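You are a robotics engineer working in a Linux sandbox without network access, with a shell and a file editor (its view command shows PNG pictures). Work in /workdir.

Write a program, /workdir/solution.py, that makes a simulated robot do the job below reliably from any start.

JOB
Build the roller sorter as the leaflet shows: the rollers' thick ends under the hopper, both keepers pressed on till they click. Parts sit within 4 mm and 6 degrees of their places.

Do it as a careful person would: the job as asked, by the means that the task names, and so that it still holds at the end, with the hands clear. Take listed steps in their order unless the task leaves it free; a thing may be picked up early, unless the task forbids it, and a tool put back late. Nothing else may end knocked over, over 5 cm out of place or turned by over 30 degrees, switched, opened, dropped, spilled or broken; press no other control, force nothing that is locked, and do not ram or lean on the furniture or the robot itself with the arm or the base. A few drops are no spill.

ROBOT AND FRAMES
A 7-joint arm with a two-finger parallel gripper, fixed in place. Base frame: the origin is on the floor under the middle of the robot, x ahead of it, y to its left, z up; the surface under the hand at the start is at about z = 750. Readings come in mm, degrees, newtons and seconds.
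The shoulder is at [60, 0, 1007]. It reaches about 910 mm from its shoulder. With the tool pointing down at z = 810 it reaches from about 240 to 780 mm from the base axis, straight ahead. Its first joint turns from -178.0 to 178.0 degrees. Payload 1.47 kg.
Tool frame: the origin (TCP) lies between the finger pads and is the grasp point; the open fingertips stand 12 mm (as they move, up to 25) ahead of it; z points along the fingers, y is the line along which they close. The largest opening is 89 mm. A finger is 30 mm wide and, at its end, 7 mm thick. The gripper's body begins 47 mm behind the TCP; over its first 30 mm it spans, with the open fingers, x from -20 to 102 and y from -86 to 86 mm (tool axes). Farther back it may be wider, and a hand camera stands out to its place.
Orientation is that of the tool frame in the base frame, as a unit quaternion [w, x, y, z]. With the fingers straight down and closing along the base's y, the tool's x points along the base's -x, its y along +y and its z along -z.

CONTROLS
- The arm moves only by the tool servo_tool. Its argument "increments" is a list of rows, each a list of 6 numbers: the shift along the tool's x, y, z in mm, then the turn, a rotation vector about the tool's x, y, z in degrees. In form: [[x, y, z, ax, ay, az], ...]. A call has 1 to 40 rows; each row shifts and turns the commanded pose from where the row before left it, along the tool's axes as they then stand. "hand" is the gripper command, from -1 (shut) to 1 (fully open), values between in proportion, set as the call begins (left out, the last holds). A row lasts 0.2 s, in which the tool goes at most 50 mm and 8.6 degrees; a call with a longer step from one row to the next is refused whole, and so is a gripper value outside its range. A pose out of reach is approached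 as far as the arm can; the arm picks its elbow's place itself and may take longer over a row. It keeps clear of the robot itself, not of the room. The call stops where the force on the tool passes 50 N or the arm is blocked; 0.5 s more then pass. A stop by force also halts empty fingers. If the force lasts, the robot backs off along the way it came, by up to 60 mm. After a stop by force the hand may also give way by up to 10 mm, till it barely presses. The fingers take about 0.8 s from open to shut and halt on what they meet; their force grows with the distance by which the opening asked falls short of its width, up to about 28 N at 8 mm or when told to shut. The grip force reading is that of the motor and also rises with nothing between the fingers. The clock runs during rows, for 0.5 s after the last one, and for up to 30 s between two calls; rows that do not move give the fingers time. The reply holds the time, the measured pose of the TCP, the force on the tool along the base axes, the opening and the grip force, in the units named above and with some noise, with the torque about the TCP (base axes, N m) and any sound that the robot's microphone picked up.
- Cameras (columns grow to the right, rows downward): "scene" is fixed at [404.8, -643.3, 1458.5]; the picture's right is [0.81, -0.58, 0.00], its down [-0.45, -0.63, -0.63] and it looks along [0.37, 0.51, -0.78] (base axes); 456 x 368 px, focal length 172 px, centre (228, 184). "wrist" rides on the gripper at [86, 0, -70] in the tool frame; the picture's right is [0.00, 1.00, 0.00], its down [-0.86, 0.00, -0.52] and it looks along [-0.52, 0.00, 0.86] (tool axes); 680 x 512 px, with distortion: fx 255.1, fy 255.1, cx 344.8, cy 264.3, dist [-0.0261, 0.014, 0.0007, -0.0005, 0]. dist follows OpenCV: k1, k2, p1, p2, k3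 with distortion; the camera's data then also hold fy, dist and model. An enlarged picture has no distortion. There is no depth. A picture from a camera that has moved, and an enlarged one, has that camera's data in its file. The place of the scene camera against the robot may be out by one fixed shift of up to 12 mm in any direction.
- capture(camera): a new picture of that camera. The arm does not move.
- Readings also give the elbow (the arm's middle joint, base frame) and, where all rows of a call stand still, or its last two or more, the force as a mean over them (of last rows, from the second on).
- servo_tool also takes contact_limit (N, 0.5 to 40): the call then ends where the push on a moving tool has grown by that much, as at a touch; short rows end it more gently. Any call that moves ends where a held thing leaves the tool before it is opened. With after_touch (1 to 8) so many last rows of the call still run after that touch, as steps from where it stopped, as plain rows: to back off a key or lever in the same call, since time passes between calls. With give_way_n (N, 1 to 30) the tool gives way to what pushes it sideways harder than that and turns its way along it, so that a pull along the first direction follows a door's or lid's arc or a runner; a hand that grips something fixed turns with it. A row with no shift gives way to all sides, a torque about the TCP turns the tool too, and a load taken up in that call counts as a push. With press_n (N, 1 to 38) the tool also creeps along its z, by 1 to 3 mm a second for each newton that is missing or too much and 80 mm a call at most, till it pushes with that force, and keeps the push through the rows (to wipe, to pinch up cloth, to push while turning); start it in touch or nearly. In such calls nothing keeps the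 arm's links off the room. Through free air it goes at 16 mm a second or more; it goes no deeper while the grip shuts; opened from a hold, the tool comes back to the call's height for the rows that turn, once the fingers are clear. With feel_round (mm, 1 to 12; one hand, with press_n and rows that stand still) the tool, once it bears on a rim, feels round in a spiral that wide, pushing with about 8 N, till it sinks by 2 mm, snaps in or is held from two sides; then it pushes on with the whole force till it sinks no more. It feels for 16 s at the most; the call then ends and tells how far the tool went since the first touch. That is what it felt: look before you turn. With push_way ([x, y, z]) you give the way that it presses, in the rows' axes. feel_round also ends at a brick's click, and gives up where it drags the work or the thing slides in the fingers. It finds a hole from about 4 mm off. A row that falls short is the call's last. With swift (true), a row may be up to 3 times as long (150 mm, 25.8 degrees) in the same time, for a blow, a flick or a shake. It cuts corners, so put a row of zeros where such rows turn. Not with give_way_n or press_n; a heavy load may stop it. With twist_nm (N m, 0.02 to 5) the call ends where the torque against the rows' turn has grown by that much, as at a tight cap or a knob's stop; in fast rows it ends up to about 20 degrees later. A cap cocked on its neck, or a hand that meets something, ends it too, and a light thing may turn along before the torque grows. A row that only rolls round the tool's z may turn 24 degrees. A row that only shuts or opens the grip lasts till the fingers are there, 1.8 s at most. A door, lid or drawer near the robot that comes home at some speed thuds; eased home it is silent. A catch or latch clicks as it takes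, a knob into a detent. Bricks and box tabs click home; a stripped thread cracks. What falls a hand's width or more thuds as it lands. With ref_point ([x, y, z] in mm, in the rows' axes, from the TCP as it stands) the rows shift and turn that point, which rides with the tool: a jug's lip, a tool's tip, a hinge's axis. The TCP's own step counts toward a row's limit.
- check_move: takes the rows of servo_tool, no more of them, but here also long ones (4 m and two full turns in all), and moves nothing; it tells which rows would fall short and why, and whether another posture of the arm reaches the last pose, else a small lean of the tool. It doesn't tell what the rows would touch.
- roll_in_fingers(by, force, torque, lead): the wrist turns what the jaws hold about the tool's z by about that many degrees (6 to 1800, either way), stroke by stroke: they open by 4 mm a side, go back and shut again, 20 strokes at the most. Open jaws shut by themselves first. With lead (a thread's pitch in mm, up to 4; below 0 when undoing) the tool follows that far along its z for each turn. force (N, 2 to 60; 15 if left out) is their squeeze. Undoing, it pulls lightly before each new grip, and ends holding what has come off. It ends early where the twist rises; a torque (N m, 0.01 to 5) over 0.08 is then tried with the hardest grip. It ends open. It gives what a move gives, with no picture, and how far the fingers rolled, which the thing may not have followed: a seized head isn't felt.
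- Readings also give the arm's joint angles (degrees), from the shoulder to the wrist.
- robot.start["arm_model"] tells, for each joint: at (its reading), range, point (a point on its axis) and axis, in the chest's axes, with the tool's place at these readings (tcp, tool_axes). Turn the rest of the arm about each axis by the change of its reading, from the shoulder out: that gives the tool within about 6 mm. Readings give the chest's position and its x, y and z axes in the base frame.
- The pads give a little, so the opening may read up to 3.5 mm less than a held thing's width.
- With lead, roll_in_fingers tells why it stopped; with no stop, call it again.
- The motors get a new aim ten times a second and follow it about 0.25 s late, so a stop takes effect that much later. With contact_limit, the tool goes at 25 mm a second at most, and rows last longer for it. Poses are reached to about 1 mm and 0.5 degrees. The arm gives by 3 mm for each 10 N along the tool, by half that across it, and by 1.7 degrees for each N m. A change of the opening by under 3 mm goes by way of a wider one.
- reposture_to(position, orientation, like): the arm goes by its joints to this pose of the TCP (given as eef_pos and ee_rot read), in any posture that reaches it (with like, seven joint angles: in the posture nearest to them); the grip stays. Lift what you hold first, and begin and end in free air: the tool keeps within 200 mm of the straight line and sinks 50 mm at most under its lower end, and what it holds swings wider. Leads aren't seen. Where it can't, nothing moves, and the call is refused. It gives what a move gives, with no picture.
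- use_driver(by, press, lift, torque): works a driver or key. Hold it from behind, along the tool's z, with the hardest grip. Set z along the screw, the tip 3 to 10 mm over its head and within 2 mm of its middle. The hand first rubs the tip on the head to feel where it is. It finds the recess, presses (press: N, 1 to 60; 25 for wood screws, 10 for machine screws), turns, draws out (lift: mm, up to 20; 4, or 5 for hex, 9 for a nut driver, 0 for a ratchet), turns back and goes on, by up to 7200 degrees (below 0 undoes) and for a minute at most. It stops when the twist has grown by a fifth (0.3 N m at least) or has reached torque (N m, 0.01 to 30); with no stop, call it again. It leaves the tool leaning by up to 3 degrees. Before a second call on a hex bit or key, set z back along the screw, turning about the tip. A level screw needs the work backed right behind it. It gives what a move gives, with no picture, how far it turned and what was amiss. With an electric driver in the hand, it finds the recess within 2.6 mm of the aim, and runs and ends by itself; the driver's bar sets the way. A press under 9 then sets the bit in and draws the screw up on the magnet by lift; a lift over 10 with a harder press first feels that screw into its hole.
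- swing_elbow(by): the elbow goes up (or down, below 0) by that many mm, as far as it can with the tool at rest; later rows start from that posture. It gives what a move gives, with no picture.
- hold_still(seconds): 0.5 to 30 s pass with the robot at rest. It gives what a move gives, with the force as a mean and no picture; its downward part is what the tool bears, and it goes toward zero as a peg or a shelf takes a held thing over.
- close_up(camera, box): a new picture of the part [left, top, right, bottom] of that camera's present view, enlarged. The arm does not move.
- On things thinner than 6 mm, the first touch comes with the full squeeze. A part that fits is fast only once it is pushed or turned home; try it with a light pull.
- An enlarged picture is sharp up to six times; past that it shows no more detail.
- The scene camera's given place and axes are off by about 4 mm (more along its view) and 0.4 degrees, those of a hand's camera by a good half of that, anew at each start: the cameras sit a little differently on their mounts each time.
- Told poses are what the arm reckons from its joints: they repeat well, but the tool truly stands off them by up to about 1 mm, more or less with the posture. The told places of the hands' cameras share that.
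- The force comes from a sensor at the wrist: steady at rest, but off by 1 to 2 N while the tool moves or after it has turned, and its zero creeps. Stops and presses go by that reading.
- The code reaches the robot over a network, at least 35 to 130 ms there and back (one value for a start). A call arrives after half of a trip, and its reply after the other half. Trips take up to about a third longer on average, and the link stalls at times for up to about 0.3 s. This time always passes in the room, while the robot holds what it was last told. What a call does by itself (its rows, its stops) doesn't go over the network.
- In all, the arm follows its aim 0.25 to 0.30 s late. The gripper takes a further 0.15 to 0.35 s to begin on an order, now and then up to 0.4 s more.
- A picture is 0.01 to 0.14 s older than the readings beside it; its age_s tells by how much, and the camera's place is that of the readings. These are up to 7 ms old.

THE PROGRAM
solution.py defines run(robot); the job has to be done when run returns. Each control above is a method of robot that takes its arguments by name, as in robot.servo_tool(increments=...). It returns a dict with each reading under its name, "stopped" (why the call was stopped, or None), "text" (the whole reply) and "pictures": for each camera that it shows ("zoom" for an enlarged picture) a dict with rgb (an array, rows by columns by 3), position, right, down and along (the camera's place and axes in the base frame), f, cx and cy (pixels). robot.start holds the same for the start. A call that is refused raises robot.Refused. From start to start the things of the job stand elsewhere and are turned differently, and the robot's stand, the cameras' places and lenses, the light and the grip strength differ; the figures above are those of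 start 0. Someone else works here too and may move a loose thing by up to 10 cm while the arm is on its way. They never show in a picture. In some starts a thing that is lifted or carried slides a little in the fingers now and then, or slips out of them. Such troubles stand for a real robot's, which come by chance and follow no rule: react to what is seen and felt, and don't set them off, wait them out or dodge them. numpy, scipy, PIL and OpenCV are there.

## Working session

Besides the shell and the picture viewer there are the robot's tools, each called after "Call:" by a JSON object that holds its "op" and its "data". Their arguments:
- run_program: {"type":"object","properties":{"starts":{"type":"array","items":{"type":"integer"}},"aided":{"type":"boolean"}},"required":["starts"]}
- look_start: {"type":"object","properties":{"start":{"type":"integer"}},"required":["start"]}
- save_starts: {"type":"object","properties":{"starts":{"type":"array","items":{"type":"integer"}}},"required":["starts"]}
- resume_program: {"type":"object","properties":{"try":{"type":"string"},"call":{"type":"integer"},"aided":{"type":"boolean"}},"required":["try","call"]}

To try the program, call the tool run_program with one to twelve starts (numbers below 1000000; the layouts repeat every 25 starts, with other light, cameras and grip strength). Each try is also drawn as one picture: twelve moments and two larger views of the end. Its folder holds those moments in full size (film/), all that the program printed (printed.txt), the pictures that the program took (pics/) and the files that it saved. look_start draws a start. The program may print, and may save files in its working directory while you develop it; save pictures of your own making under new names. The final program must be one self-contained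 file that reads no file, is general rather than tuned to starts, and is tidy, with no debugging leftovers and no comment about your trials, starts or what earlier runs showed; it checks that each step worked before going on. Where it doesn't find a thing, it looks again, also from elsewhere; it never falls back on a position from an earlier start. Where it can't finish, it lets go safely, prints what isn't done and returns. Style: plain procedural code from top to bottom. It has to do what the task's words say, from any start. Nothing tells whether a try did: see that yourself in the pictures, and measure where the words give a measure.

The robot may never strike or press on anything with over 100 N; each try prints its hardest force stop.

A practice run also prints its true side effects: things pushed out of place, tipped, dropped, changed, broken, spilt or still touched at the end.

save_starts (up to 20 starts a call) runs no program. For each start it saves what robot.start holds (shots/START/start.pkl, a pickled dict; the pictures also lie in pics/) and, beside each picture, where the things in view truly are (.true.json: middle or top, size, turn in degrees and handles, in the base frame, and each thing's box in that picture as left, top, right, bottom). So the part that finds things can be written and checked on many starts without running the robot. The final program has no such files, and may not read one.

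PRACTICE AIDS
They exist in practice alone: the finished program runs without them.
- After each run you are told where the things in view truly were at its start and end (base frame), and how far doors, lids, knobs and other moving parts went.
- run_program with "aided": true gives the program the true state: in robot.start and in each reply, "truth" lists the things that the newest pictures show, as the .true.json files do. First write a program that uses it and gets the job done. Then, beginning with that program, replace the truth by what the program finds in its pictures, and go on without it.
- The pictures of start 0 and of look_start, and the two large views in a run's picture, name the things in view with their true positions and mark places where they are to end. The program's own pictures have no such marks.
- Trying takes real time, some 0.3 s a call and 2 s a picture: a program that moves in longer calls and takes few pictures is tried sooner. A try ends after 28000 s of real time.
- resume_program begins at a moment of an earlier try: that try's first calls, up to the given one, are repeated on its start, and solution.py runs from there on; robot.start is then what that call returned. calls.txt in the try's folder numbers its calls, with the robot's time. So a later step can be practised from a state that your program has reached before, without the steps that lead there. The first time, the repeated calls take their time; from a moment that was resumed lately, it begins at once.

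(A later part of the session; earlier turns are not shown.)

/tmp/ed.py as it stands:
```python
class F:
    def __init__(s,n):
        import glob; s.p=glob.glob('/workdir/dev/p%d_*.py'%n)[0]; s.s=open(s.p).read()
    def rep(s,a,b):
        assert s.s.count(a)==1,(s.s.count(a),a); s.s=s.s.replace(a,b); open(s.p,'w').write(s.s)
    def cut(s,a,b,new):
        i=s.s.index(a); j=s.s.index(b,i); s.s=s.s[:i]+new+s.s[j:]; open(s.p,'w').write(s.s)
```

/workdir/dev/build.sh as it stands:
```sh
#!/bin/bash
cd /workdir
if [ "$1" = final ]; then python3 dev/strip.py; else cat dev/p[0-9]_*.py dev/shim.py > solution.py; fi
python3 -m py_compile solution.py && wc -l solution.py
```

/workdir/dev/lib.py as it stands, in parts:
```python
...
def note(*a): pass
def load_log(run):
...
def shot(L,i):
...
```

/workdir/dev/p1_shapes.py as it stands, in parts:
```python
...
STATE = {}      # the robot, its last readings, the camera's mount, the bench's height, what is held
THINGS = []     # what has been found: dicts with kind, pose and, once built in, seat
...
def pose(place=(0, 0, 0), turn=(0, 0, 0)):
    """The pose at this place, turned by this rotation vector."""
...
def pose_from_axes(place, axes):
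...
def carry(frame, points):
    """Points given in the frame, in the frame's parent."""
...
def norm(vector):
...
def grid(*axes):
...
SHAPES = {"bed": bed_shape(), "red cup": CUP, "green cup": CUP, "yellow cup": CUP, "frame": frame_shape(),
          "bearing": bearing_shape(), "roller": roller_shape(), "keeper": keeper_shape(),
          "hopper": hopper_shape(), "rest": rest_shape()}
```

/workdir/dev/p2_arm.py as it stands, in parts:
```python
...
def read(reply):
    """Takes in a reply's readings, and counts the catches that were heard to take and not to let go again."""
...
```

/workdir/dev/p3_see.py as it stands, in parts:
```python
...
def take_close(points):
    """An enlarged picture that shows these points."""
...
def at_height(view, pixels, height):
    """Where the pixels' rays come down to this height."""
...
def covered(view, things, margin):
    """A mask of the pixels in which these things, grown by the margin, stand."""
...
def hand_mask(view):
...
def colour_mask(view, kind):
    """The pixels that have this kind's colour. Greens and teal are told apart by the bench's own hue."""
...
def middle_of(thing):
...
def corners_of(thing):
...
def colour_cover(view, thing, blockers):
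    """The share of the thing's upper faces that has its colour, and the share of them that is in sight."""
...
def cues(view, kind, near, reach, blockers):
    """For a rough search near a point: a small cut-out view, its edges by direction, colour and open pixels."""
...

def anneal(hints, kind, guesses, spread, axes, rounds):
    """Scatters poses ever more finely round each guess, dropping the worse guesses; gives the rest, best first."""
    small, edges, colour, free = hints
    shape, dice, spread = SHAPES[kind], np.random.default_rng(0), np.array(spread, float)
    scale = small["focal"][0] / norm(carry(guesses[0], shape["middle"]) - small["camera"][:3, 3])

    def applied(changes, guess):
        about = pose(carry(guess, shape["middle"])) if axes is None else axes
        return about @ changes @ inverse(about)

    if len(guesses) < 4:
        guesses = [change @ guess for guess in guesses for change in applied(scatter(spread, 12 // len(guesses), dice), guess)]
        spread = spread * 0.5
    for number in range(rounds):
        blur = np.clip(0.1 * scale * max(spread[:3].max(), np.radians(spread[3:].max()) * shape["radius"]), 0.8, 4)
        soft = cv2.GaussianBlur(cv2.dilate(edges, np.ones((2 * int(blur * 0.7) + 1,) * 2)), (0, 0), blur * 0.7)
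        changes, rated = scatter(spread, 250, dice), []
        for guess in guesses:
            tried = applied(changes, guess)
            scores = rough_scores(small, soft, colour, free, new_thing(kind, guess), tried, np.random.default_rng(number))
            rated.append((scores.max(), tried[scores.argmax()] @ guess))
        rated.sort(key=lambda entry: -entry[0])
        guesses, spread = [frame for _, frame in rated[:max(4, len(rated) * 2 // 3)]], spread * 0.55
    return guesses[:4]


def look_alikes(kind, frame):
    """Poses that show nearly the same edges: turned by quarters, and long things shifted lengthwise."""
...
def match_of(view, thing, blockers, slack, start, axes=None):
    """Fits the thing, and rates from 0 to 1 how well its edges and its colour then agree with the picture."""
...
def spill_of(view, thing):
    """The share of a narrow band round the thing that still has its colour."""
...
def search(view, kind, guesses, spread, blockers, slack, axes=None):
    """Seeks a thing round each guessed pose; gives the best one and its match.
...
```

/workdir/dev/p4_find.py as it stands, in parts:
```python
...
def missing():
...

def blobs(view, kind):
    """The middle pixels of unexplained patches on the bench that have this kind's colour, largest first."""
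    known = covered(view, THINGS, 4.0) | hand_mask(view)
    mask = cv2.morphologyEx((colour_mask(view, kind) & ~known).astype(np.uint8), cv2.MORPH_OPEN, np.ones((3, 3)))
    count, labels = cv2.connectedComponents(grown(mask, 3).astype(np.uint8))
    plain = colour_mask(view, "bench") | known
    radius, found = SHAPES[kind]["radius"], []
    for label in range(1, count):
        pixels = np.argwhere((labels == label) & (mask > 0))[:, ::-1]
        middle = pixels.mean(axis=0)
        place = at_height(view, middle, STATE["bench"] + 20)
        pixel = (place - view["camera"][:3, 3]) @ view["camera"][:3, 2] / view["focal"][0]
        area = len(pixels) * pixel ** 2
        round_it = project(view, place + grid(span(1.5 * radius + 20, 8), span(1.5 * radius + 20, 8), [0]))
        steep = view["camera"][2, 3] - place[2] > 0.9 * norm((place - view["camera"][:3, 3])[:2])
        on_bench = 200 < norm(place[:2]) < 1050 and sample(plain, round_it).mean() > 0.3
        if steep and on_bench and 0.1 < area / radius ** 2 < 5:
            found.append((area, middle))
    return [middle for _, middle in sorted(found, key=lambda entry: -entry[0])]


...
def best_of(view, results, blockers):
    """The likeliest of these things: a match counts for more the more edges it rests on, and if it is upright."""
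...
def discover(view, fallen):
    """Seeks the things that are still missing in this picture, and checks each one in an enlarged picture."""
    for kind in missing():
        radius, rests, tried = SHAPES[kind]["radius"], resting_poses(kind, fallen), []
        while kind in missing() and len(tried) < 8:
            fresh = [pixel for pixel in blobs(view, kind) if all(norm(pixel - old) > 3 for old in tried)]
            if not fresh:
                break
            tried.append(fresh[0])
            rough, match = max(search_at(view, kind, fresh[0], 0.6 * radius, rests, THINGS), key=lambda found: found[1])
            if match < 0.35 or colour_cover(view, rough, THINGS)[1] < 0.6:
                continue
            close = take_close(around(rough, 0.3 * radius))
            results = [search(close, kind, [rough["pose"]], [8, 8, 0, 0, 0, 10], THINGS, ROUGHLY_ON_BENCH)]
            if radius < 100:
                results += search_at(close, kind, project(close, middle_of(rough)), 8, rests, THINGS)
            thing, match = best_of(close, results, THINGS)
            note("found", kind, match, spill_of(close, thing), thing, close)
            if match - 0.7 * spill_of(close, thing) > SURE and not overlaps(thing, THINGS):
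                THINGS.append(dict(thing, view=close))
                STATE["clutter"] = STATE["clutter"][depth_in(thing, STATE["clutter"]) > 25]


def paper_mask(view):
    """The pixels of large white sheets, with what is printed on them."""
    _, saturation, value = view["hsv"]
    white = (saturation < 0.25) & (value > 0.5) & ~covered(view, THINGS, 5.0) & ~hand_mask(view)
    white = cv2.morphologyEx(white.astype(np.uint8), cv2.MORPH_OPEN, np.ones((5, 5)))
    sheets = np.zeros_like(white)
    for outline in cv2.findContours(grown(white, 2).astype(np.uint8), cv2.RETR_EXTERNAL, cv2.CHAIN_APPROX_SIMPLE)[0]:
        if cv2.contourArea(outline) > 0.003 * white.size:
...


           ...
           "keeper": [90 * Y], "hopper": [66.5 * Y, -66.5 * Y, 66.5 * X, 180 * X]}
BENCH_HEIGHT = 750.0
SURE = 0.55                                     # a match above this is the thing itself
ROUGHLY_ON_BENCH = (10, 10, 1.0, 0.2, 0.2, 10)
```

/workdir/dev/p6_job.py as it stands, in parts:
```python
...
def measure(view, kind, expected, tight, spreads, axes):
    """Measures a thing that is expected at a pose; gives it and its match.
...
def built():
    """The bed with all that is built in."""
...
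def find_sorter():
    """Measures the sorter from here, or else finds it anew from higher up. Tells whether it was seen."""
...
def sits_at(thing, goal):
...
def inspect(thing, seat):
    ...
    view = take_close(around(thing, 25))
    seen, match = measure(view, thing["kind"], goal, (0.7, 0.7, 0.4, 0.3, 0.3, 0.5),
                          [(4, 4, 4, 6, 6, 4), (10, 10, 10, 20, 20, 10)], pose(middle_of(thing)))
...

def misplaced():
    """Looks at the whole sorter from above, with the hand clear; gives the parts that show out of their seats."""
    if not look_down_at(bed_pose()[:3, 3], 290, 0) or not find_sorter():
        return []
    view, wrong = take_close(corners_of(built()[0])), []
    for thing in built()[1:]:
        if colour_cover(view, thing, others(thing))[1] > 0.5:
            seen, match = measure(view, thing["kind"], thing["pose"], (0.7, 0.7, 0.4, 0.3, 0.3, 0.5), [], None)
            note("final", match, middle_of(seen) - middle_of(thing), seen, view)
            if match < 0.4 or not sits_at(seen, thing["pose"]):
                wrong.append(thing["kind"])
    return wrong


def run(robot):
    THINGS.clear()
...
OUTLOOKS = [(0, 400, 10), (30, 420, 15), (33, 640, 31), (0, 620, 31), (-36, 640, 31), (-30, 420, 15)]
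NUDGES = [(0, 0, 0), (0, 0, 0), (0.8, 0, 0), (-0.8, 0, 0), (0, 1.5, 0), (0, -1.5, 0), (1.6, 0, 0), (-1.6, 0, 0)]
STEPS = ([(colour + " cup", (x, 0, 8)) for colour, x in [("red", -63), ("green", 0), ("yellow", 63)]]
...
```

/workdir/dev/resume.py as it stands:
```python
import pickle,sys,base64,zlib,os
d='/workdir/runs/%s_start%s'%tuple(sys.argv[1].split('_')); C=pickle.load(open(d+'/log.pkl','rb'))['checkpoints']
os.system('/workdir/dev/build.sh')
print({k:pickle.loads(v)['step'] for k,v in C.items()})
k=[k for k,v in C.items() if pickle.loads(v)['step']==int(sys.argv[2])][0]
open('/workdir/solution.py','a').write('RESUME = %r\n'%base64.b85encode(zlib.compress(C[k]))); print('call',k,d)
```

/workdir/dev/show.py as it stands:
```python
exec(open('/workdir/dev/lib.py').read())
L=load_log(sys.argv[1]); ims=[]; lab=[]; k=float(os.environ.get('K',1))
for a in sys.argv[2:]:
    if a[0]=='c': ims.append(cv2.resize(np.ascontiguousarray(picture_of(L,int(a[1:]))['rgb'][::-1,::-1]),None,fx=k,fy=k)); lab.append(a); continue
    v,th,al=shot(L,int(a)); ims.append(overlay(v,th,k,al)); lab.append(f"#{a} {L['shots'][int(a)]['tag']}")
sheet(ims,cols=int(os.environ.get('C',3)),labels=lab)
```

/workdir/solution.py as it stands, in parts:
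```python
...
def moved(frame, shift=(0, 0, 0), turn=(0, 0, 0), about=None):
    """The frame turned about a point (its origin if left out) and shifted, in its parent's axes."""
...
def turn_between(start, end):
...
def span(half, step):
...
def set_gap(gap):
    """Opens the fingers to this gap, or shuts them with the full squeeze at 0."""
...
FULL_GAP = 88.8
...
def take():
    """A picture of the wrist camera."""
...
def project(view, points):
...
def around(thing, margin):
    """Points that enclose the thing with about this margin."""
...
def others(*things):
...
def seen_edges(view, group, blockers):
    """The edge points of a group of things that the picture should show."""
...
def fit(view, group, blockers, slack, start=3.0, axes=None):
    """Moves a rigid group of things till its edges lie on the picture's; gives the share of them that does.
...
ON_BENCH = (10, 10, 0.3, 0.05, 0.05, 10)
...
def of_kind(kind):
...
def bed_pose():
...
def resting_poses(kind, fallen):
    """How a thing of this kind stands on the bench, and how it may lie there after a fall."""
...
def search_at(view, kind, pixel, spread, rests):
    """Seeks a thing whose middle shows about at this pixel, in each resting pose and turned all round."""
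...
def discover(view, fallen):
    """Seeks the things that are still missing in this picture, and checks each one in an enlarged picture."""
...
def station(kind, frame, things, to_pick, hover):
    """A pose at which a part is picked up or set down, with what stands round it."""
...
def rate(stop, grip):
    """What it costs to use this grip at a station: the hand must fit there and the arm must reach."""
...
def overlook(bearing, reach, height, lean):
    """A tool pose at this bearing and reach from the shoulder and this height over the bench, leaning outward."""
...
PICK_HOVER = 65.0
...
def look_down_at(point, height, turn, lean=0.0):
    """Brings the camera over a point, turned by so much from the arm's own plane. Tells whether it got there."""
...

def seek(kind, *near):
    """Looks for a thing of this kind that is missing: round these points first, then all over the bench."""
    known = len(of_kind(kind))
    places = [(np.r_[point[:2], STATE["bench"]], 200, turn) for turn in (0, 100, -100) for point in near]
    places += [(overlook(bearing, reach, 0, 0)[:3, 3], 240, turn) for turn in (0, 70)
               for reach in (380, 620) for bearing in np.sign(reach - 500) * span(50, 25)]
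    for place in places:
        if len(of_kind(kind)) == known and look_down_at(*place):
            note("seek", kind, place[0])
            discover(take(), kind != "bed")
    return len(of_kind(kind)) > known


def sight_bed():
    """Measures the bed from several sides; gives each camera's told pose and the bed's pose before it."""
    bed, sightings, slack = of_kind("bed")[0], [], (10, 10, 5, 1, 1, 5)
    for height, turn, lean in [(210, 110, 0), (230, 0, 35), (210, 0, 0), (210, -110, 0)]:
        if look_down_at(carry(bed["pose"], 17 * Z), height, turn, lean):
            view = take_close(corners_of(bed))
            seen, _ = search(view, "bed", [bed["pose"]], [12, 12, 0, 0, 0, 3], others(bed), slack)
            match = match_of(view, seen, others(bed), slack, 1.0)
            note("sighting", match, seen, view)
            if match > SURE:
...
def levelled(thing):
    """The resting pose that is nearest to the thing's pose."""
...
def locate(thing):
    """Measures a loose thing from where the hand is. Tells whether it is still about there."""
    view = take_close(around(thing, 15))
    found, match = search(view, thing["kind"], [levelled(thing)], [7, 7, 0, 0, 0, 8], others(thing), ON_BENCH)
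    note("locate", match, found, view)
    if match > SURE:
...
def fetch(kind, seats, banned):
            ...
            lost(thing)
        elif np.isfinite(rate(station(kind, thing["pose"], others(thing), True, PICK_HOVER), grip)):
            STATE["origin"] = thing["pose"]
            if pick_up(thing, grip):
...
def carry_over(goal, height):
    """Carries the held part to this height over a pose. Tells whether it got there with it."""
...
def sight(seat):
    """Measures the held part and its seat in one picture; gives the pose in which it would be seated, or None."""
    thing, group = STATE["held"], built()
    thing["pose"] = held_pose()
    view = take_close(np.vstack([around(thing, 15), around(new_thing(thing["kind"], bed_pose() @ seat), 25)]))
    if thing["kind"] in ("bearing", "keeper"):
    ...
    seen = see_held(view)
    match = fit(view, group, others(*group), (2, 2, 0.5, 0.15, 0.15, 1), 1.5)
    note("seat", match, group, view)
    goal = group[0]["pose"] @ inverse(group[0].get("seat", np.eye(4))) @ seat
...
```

View /tmp/m.png

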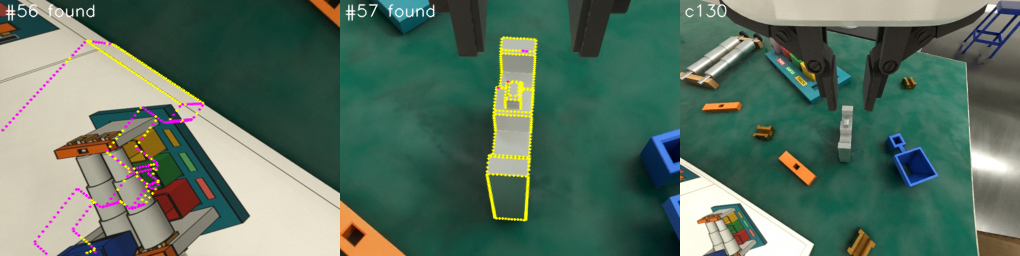

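```bash
cd /workdir; export OMP_NUM_THREADS=1; python3 - <<'E'
exec(open('/tmp/ed.py').read())
f=F(4)
f.rep('''def blobs(view, kind):
    """The middle pixels of unexplained patches on the bench that have this kind's colour, largest first."""
    known = covered(view, THINGS, 4.0) | hand_mask(view)
''','''def blobs(view, kind, things):
    """The middle pixels of patches of this kind's colour on the bench, other than the things; largest first."""
    known = covered(view, things, 4.0) | hand_mask(view)
''')
f.rep('''plain = colour_mask(view, "bench") | known''','''plain = colour_mask(view, "bench") | covered(view, THINGS, 4.0) | known''')
f.rep('in blobs(view, kind) if all','in blobs(view, kind, THINGS) if all')
f.rep('''def paper_mask(view):''','''def search_askew(view, kind, place, blockers):
    """Seeks a thing in any pose, with its middle about on the line of sight to this place."""
    shape, sight = SHAPES[kind], place - view["camera"][:3, 3]
    across = np.cross(sight, view["camera"][:3, 0])
    axes = pose_from_axes(place, [np.cross(across, sight) / norm(across) / norm(sight), across / norm(across), sight / norm(sight)])
    turns = Rotation.random(ROUNDS[0], random_state=0).as_rotvec(degrees=True)
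    guesses = [pose(place, turn) @ pose(-shape["middle"]) for turn in turns]
    spread = np.array([0.25 * shape["radius"], 0.25 * shape["radius"], 40, 20, 20, 20])
    rough = anneal(cues(view, kind, place, 25, blockers), kind, guesses, spread, axes, 6, 8)
    results = [search(view, kind, [frame], spread * 0.4, blockers, ASKEW, axes) for frame in rough]
    return best_of(view, results, blockers)


def discover_askew(view, kind):
    """Seeks a thing that may have fallen on others, where it can lie in any pose."""
    hue = next((kinds for kinds in LIKE_COLOURS if kind in kinds), [kind])
    for pixel in blobs(view, kind, [thing for thing in THINGS if thing["kind"] in hue])[:4]:
        if kind in missing():
            close = take_close(at_height(view, pixel, STATE["bench"] + 40) + (SHAPES[kind]["radius"] + 8) * grid(*[(-1, 1)] * 3))
            thing, match = best_of(close, [search_askew(close, kind, at_height(view, pixel, STATE["bench"] + height), THINGS)
                                           for height in (25, 80)], THINGS)
            note("ASKEW", kind, match, spill_of(close, thing), thing, close)
            if match - 0.7 * spill_of(close, thing) > SURE + 0.1 and corners_of(thing)[:, 2].min() > STATE["bench"] - 8:
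                THINGS.append(thing)


def paper_mask(view):''')
f.rep('BENCH_HEIGHT = 750.0','''LIKE_COLOURS = [("yellow cup", "bearing", "keeper", "rest"), ("frame", "roller")]
ROUNDS = [150]
BENCH_HEIGHT = 750.0''')
f.rep('ROUGHLY_ON_BENCH = (10, 10, 1.0, 0.2, 0.2, 10)','ROUGHLY_ON_BENCH = (10, 10, 1.0, 0.2, 0.2, 10)\nASKEW = (10, 10, 10, 10, 10, 10)')
f=F(3)
f.rep('def anneal(hints, kind, guesses, spread, axes, rounds):','def anneal(hints, kind, guesses, spread, axes, rounds, keep=4):')
f.rep('rated[:max(4, len(rated) * 2 // 3)]], spread * 0.55\n    return guesses[:4]','rated[:max(keep, len(rated) * 2 // 3)]], spread * 0.55\n    return guesses[:keep]')
E
cat > /tmp/t12.py <<'E'
exec(open('/workdir/dev/lib.py').read())
import collections
res=collections.defaultdict(list); rng=np.random.default_rng(0); bad=[]
for run in sys.argv[1:]:
    L=load_log(run); cnt=collections.Counter()
    for i,s in enumerate(L['shots']):
        if s['tag']=='found' and s['things'][0][0] not in('bed','rest'):
            v,th,al=shot(L,i); t=th[0]; k=t['kind']
            m0=match_of(v,t,al,ROUGHLY_ON_BENCH,1.0)
            if m0<0.8 or cnt[k.split()[-1]]>=2: continue
            cnt[k.split()[-1]]+=1
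            mid=middle_of(t); eye=v['camera'][:3,3]; r=t['shape']['radius']
            place=mid+(mid-eye)/norm(mid-eye)*rng.uniform(-25,25)+rng.uniform(-.15,.15,3)*r
            t0=time.time(); b,m=search_askew(v,k,place,al); dt=time.time()-t0
            d=cKDTree(carry(t['pose'],t['shape']['edges'])).query(carry(b['pose'],t['shape']['edges']))[0]
            ok=np.percentile(d,90)<4 and (abs(b['pose'][2,2]-t['pose'][2,2])<.5 or k in('keeper','roller'))
            res[k.split()[-1]].append((int(ok),round(m,2),round(float(np.percentile(d,90)),1),round(dt)))
for k,a in res.items(): print(k,a)
E
(python3 /tmp/t12.py 014_158 014_156  > /tmp/a.txt &  python3 /tmp/t12.py 013_154 013_155  > /tmp/b.txt; wait); cat /tmp/a.txt /tmp/b.txt
```

```text
roller [(0, 0.6, 33.6, 3), (0, 0.58, 21.6, 3), (0, 0.65, 47.7, 3), (0, 0.67, 19.5, 4)]
cup [(0, 0.97, 2.7, 3), (0, 0.83, 9.7, 3), (0, 0.93, 6.7, 2), (0, 0.97, 17.5, 3)]
frame [(1, 0.95, 0.0, 3), (1, 0.97, 0.6, 3), (1, 0.9, 0.0, 3), (1, 0.98, 0.1, 3)]
bearing [(1, 0.97, 1.0, 3), (1, 0.98, 1.2, 3), (1, 0.96, 1.5, 4), (0, 0.94, 4.5, 3)]
keeper [(0, 1.0, 4.5, 3), (0, 1.0, 4.9, 3), (0, 1.0, 5.9, 2)]
hopper [(1, 0.95, 0.2, 4), (1, 0.99, 0.0, 2)]
roller [(1, 0.94, 0.5, 3), (1, 0.95, 0.9, 3), (1, 0.87, 3.0, 4), (1, 0.93, 0.5, 4)]
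cup [(0, 1.0, 1.5, 3), (0, 1.0, 1.3, 3), (0, 0.91, 21.0, 3), (0, 0.82, 5.0, 3)]
keeper [(1, 0.92, 1.4, 3), (0, 1.0, 4.7, 3), (0, 0.97, 4.6, 3), (1, 0.88, 0.6, 3)]
frame [(1, 0.9, 0.1, 3), (1, 0.92, 0.6, 3), (1, 0.96, 0.1, 3), (1, 0.96, 0.2, 4)]
bearing [(1, 0.98, 0.3, 4), (1, 0.95, 0.4, 3), (0, 0.88, 4.6, 4), (1, 0.97, 0.5, 4)]
hopper [(1, 0.96, 0.1, 3), (1, 0.97, 0.1, 3)]
```

```bash
cd /workdir; export OMP_NUM_THREADS=1; python3 - <<'E'
exec(open('/tmp/ed.py').read())
f=F(4)
f.cut('def search_askew(','def discover_askew','''def search_askew(view, kind, place, blockers):
    """Seeks a thing in any pose, with its middle about on the line of sight to this place."""
    middle, radius, eye = SHAPES[kind]["middle"], SHAPES[kind]["radius"], view["camera"][:3, 3]
    sight = (place - eye) / norm(place - eye)
    axes = pose_from_axes(place, [view["camera"][:3, 0], np.cross(sight, view["camera"][:3, 0]), sight])
    guesses = [pose(place, turn) @ pose(-middle) for turn in Rotation.random(150, 0).as_rotvec(degrees=True)]
    spread = np.array([radius / 4, radius / 4, 40, 20, 20, 20])
    results = [search(view, kind, [frame], 0.4 * spread, blockers, ASKEW, axes)
               for frame in anneal(cues(view, kind, place, 25, blockers), kind, guesses, spread, axes, 6, 8)]
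    best, match = best_of(view, results, blockers)
    if match > SURE - 0.1:
        alikes = look_alikes(kind, best["pose"]) if kind == "roller" else [
            best["pose"] @ pose(middle, turn) @ pose(-middle) for turn in Rotation.create_group("O").as_rotvec(degrees=True)]
        results += [search(view, kind, [frame], [6, 6, 15, 20, 20, 20] if kind != "roller" else [6, 6, 15, 4, 4, 4], blockers, ASKEW,
                           pose(carry(frame, middle)) @ pose_from_axes((0, 0, 0), axes[:3, :3].T)) for frame in alikes]
    return best_of(view, results, blockers)


''')
f.rep('ROUNDS = [150]\n','')
E
(python3 /tmp/t12.py 014_158 014_156  > /tmp/a.txt &  python3 /tmp/t12.py 013_154 013_155  > /tmp/b.txt; wait); cat /tmp/a.txt /tmp/b.txt
```

```text
roller [(0, 0.64, 91.5, 14), (0, 0.58, 157.0, 14), (0, 0.59, 66.4, 14), (1, 0.93, 1.9, 16)]
cup [(1, 0.99, 0.0, 7), (0, 0.92, 4.1, 11), (1, 1.0, 0.0, 7), (1, 0.99, 2.8, 9)]
frame [(1, 0.95, 0.0, 9), (1, 0.97, 0.4, 9), (1, 0.9, 0.6, 9), (1, 0.98, 0.1, 10)]
bearing [(1, 0.96, 0.3, 8), (1, 0.98, 1.3, 9), (1, 0.96, 1.4, 9), (0, 0.94, 4.3, 10)]
keeper [(1, 0.89, 1.6, 9), (1, 0.93, 0.9, 7), (1, 0.83, 2.7, 7)]
hopper [(1, 0.95, 0.2, 10), (1, 0.99, 0.0, 9)]
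roller [(1, 0.94, 0.6, 16), (1, 0.95, 1.8, 17), (1, 0.91, 2.0, 14), (1, 0.94, 1.8, 15)]
cup [(1, 0.97, 0.3, 7), (1, 1.0, 0.1, 9), (0, 0.82, 20.3, 8), (1, 1.0, 0.1, 7)]
keeper [(1, 0.94, 2.9, 7), (1, 0.99, 0.5, 8), (1, 0.96, 0.3, 7), (1, 0.88, 0.7, 9)]
frame [(1, 0.9, 0.1, 8), (1, 0.92, 0.6, 9), (1, 0.97, 0.4, 8), (1, 0.95, 0.1, 8)]
bearing [(1, 0.98, 0.7, 10), (1, 0.95, 0.2, 11), (1, 0.97, 0.4, 9), (1, 0.97, 0.5, 10)]
hopper [(1, 0.97, 0.2, 11), (1, 0.97, 0.1, 8)]
```

```bash
cd /workdir; export OMP_NUM_THREADS=1; python3 - <<'E'
exec(open('/tmp/ed.py').read())
f=F(6)
f.cut('def seek(kind, *near):','def sight_bed','''def seek(kind, *near):
    """Looks for a thing of this kind that is missing: round these points first, then all over the bench.

    If it isn't on the bare bench, it is sought again as lying askew on other things, the sorter first.
    """
    known, bench = len(of_kind(kind)), [overlook(bearing, reach, 0, 0)[:3, 3] for reach in (380, 620)
                                        for bearing in np.sign(reach - 500) * span(50, 25)]
    sorter = [middle_of(bed) for bed in of_kind("bed")]
    rounds = [(near, 200, (0, 100), False), (bench, 240, (0,), False), (sorter + list(near), 230, (0, 100, -100), True),
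              (bench, 240, (70,), True)]
    for points, height, turns, askew in rounds:
        for turn, point in itertools.product(turns, points):
            if len(of_kind(kind)) == known and look_down_at(np.r_[point[:2], STATE["bench"]], height, turn):
                note("seek", kind, point)
                view = take()
                discover(view, bool(sorter))
                if askew and sorter:
                    discover_askew(view, kind)
    return len(of_kind(kind)) > known


''')
f.cut('''    view = take_close(around(thing, 15))
    found, match = search(view, thing["kind"], [levelled''','''    note("locate"''','''    kind, blockers, view = thing["kind"], others(thing), take_close(around(thing, 15))
    results = [search(view, kind, [levelled(thing)], [7, 7, 0, 0, 0, 8], blockers, ON_BENCH)]
    if results[0][1] < 0.8:
        rivals = search_at(view, kind, project(view, middle_of(thing)), 8, resting_poses(kind, True), blockers)
        rivals.append(search(view, kind, [thing["pose"]], [7, 7, 7, 10, 10, 10], blockers, ASKEW, pose(middle_of(thing))))
        results += [(rival, match - 0.1) for rival, match in rivals]
    found, match = best_of(view, results, blockers)
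''')
f.rep('''        elif np.isfinite(rate(station(kind, thing["pose"], others(thing), True, PICK_HOVER), grip)):
''','''        elif (norm(turn_between(tool, thing["pose"] @ grip["tool"])) < 30
              and np.isfinite(rate(station(kind, thing["pose"], others(thing), True, PICK_HOVER), grip))):
''')
f.rep('''    match = fit(view, group, others(*group), (2, 2, 0.5, 0.15, 0.15, 1), 1.5)
''','''    in_sight = len(seen_edges(view, group, others(*group))[0]) > 30
    match = fit(view, group, others(*group), (2, 2, 0.5, 0.15, 0.15, 1), 1.5) if in_sight else 1.0
''')
f.rep('''    """Measures the held part and its seat in one picture; gives the pose in which it would be seated, or None."""''',
'''    """Measures the held part and its seat in one picture; gives the pose in which it would be seated, or None.

    A seat that the hand hides is taken to be where it was last seen.
    """''')
E
dev/build.sh
cat > /tmp/drop.py <<'E'
_seat_part = seat_part
DROPS = set()
def seat_part(seat):
    k = STATE['held']['kind']
    if k in WHERE and k not in DROPS:
        DROPS.add(k); goal = bed_pose() @ pose(WHERE[k]) @ pose_from_axes((0, 0, 0), seat[:3, :3].T)
        carry_over(moved(goal, turn=17 * Z), 0); set_gap(FULL_GAP); note('DROPPED', k); set_gap(0); return False
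    return _seat_part(seat)
E
python3 dev/resume.py 014_159 0; cat /tmp/drop.py >> solution.py; echo "WHERE = {'green cup': (20, -25, 100), 'frame': (100, 20, 85), 'bearing': (70, 50, 130), 'keeper': (40, 10, 135)}" >> solution.py
```

```text
1796 solution.py
1796 solution.py
{41: 0, 61: 1, 81: 2, 101: 3, 123: 4, 145: 5, 167: 6, 189: 7, 211: 8, 231: 9, 251: 10, 271: 11, 291: 12, 310: 13}
call 41 /workdir/runs/014_start159
```

Call:
{"op": "resume_program", "data": {"try": "014_start159", "call": 41, "aided": true}}

```text
start 159: the program ran to its end; ended at 885 s after 509 calls; force stops 0; side effects: none; picture: runs/015_start159/film.png
truly, at the start (base frame, mm): sorter bed middle [598.0, -77.0, 817.0], turned -1.0 degrees; red catch cup middle [715.0, -502.0, 771.0], turned 38.0 degrees; green catch cup middle [601.0, -534.0, 771.0], turned 93.0 degrees; yellow catch cup middle [429.0, -550.0, 771.0], turned -79.0 degrees; end frame middle [504.0, 32.0, 796.0], turned -97.0 degrees; bronze bearing middle [509.0, 213.0, 760.0], turned 31.0 degrees; bronze bearing middle [469.0, 270.0, 760.0], turned -161.0 degrees; end frame middle [580.0, 120.0, 796.0], turned -94.0 degrees; bronze bearing middle [643.0, 339.0, 760.0], turned 25.0 degrees; bronze bearing middle [703.0, 186.0, 760.0], turned 136.0 degrees; stepped roller middle [558.0, -335.0, 773.0], turned 100.0 degrees; stepped roller middle [569.0, -396.0, 773.0], turned 100.0 degrees; blue hopper middle [737.0, 320.0, 772.0], turned -49.0 degrees; orange keeper middle [663.0, 62.0, 756.0], turned -106.0 degrees; orange keeper middle [549.0, 323.0, 756.0], turned 5.0 degrees; roller rest middle [570.0, -363.0, 763.0], turned 10.0 degrees
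truly, at the end (base frame, mm): sorter bed middle [598.0, -77.0, 817.0], turned -1.0 degrees; red catch cup middle [535.0, -77.0, 779.0], turned 179.0 degrees; green catch cup middle [598.0, -78.0, 779.0], turned -1.0 degrees; yellow catch cup middle [660.0, -78.0, 779.0], turned -1.0 degrees; end frame middle [710.0, -79.0, 805.0], turned 179.0 degrees; bronze bearing middle [710.0, -99.0, 830.0], turned -1.0 degrees; end frame middle [486.0, -76.0, 804.0], turned 179.0 degrees; bronze bearing middle [710.0, -59.0, 830.0], turned 179.0 degrees; bronze bearing middle [486.0, -96.0, 830.0], turned -1.0 degrees; stepped roller middle [592.0, -56.0, 833.0], turned 89.0 degrees; stepped roller middle [592.0, -97.0, 833.0], turned 89.0 degrees; blue hopper middle [530.0, -55.0, 875.0], turned -1.0 degrees; orange keeper middle [486.0, -76.0, 846.0], turned 179.0 degrees; orange keeper middle [710.0, -79.0, 846.0], turned -1.0 degrees; leaflet middle [901.0, -60.0, 883.0], turned -91.0 degrees; roller rest middle [570.0, -364.0, 763.0], turned 10.0 degrees
truly, parts that move: second cardboard box left flap turns from -90 (shut) to 60 (open) degrees: 7 at the start, 7 to 7 on the way, 7 at the end; second cardboard box back flap turns from -90 (shut) to 60 (open) degrees: 4.2 at the start, 4.2 to 4.2 on the way, 4.2 at the end
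The sorter is built.
calls 509 cpu 158 30 DROPPED green cup|32 SLIPPED 0.00 [628.7|34 LOST green cup|66 ASKEW green cup|78 SLID 0.90 [-2.16|120 DROPPED frame|122 SLIPPED 0.00 [699.6|124 LOST frame|157 ASKEW frame 1.00|246 HEARD thud|246 DROPPED bearing|248 SLIPPED 0.00 [669.2|250 LOST bearing|286 ASKEW bearing 1.00|304 STUCK bearing|310 STUCK bearing|316 STUCK bearing|439 STOPPED reposture_to the|439 HEARD thud|440 DROPPED keeper|442 SLIPPED 0.00 [663.2|444 LOST keeper|463 HEARD snap|483 HEARD snap|503 SLID 0.92 [-0.85
```

```bash
cd /workdir; export OMP_NUM_THREADS=1; grep -E "ASKEW|final" runs/015_start159/notes.txt | sed -E 's/ +/ /g' | cut -c1-110; python3 /tmp/tab.py 015 | cut -c1-150; K=0.5 C=3 python3 dev/show.py 015_159 $(grep ASKEW runs/015_start159/notes.txt | sed 's/.*#//' | tail -n 5) c509
```

```text
66 ASKEW green cup 0.86 0.04 green cup@[ 620.1 -102.5 792.7]y-163.4 #10
157 ASKEW frame 1.00 0.00 frame@[762. -55.3 772. ]y-0.7 #33
286 ASKEW bearing 1.00 0.10 bearing@[669.2 -28.8 775.7]y-163.7 #60
509 final 0.94 [-0.12 0.17 -0.03] roller@[592.7 -56.4 833.6]y-0.9 #153
509 final 0.96 [ 0.24 -0.42 0.11] roller@[592.5 -96.9 833.8]y-0.9 #154
509 final 0.59 [-0.34 -0.66 0.7 ] keeper@[710.7 -78.8 847.4]y179.2 #155
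509 final 0.90 [ 0.21 -0.55 0.36] hopper@[531.5 -55.2 876. ]y-0.6 #156
/workdir/runs/015_start159/notes.txt

red cup (-63,0,8) w54 l30 | h0.6 (-0.5 0.4) => 0.95 (-0.9 0.6 0.5)
green cup (0,0,8) w52 l15 w52 l0 | h-0.3 (-0.3 -0.1) => 0.98 (-0.8 0.3 0.6)
yellow cup (63,0,8) w52 l0 | h0.2 (-1.3 0.2) => 0.98 (-0.9 0.3 0.6)
frame (-112,0,8) w20 l15 w20 l0 | h-0.5 (-0.2 1.0) => 0.98 (-0.8 0.6 -0.8)
frame (112,0,8) w84 l30 | h-0.5 w84 l45 w84 l45 | h-0.6 w20 l1 | h-1.2 (-0.5 -0.7) => 0.99 (0.1 0.0 -1.2)
bearing (-112,20,70) w32 l0 w32 l0 | h18.7 (1.8 0.1) | h18.6 (1.1 0.3) | h18.6 (2.0 0.5) | h-1.0 (-0.1 0.7) => 0.98 (-0.5 0.3 -0.2)
bearing (-112,-20,70) w32 l0 | h0.5 (0.6 -0.2) => 0.98 (1.2 -0.0 0.9)
bearing (112,20,70) w32 l0 | h-0.5 (-0.4 -0.3) => 0.97 (0.7 0.0 -0.8)
bearing (112,-20,70) w32 l0 | h-0.1 (-0.5 -0.3) => 0.98 (-0.8 0.5 -0.1)
roller (0,20,83) w29 l0 | h-1.1 (0.5 0.2) => 0.95 (0.2 0.0 -1.2)
roller (0,-20,83) w29 l0 | h0.8 (0.4 -0.4) => 0.95 (-0.3 0.7 -0.3)
keeper (-112,0,90) w84 l1 w84 l1 | h-0.6 => 0.98 (0.2 -0.0 0.4)
keeper (112,0,90) w84 l0 | h-0.0 => 0.98 (0.0 0.4 0.3)
hopper (-68,0,103) w54 l15 | h-1.1 (0.5 -0.6) => 0.91 (0.2 -0.9 -0.7)
```

View /tmp/m.png

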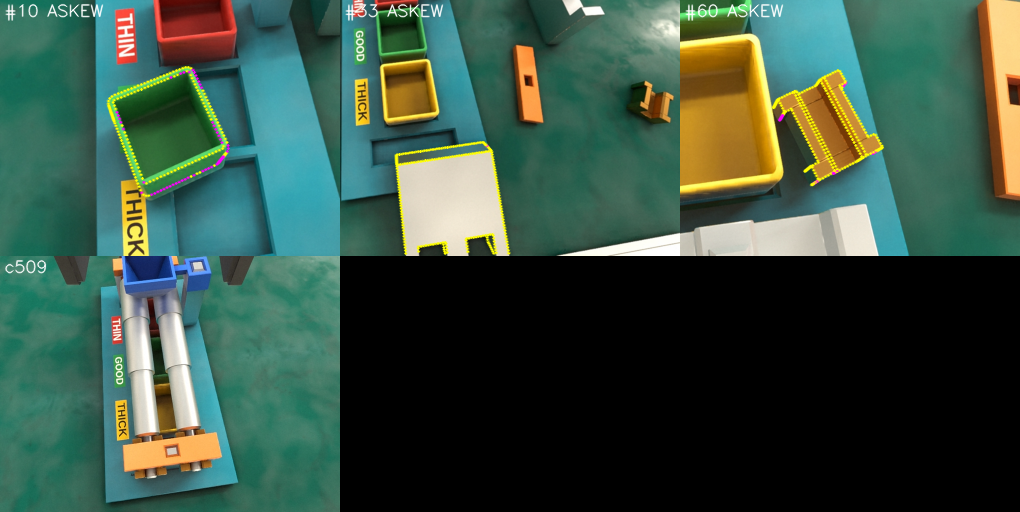

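```bash
cd /workdir; python3 - <<'E'
exec(open('/tmp/ed.py').read())
f=F(6)
f.cut('def misplaced():','def run(robot):','''def misplaced():
    """Looks at the whole sorter from two sides, with the hand clear; gives the parts that show out of their seats."""
    doubted, confirmed = [], []
    for turn in (90, 0):
        if look_down_at(bed_pose()[:3, 3], 290, turn) and find_sorter():
            view = take_close(corners_of(built()[0]))
            for thing in built()[1:]:
                if colour_cover(view, thing, others(thing))[1] > 0.5:
                    seen, match = measure(view, thing["kind"], thing["pose"], IN_SEAT, [], None)
                    note("final", match, middle_of(seen) - middle_of(thing), seen, view)
                    (confirmed if match > SURE and sits_at(seen, thing["pose"]) else doubted).append(id(thing))
    return [thing["kind"] for thing in built() if id(thing) in doubted and id(thing) not in confirmed]


''')
f.rep('goal, (0.7, 0.7, 0.4, 0.3, 0.3, 0.5),','goal, IN_SEAT,')
f.rep('NUDGES = [','IN_SEAT = (0.7, 0.7, 0.4, 0.3, 0.3, 0.5)\nNUDGES = [')
E
dev/build.sh
```

```text
1797 solution.py
```

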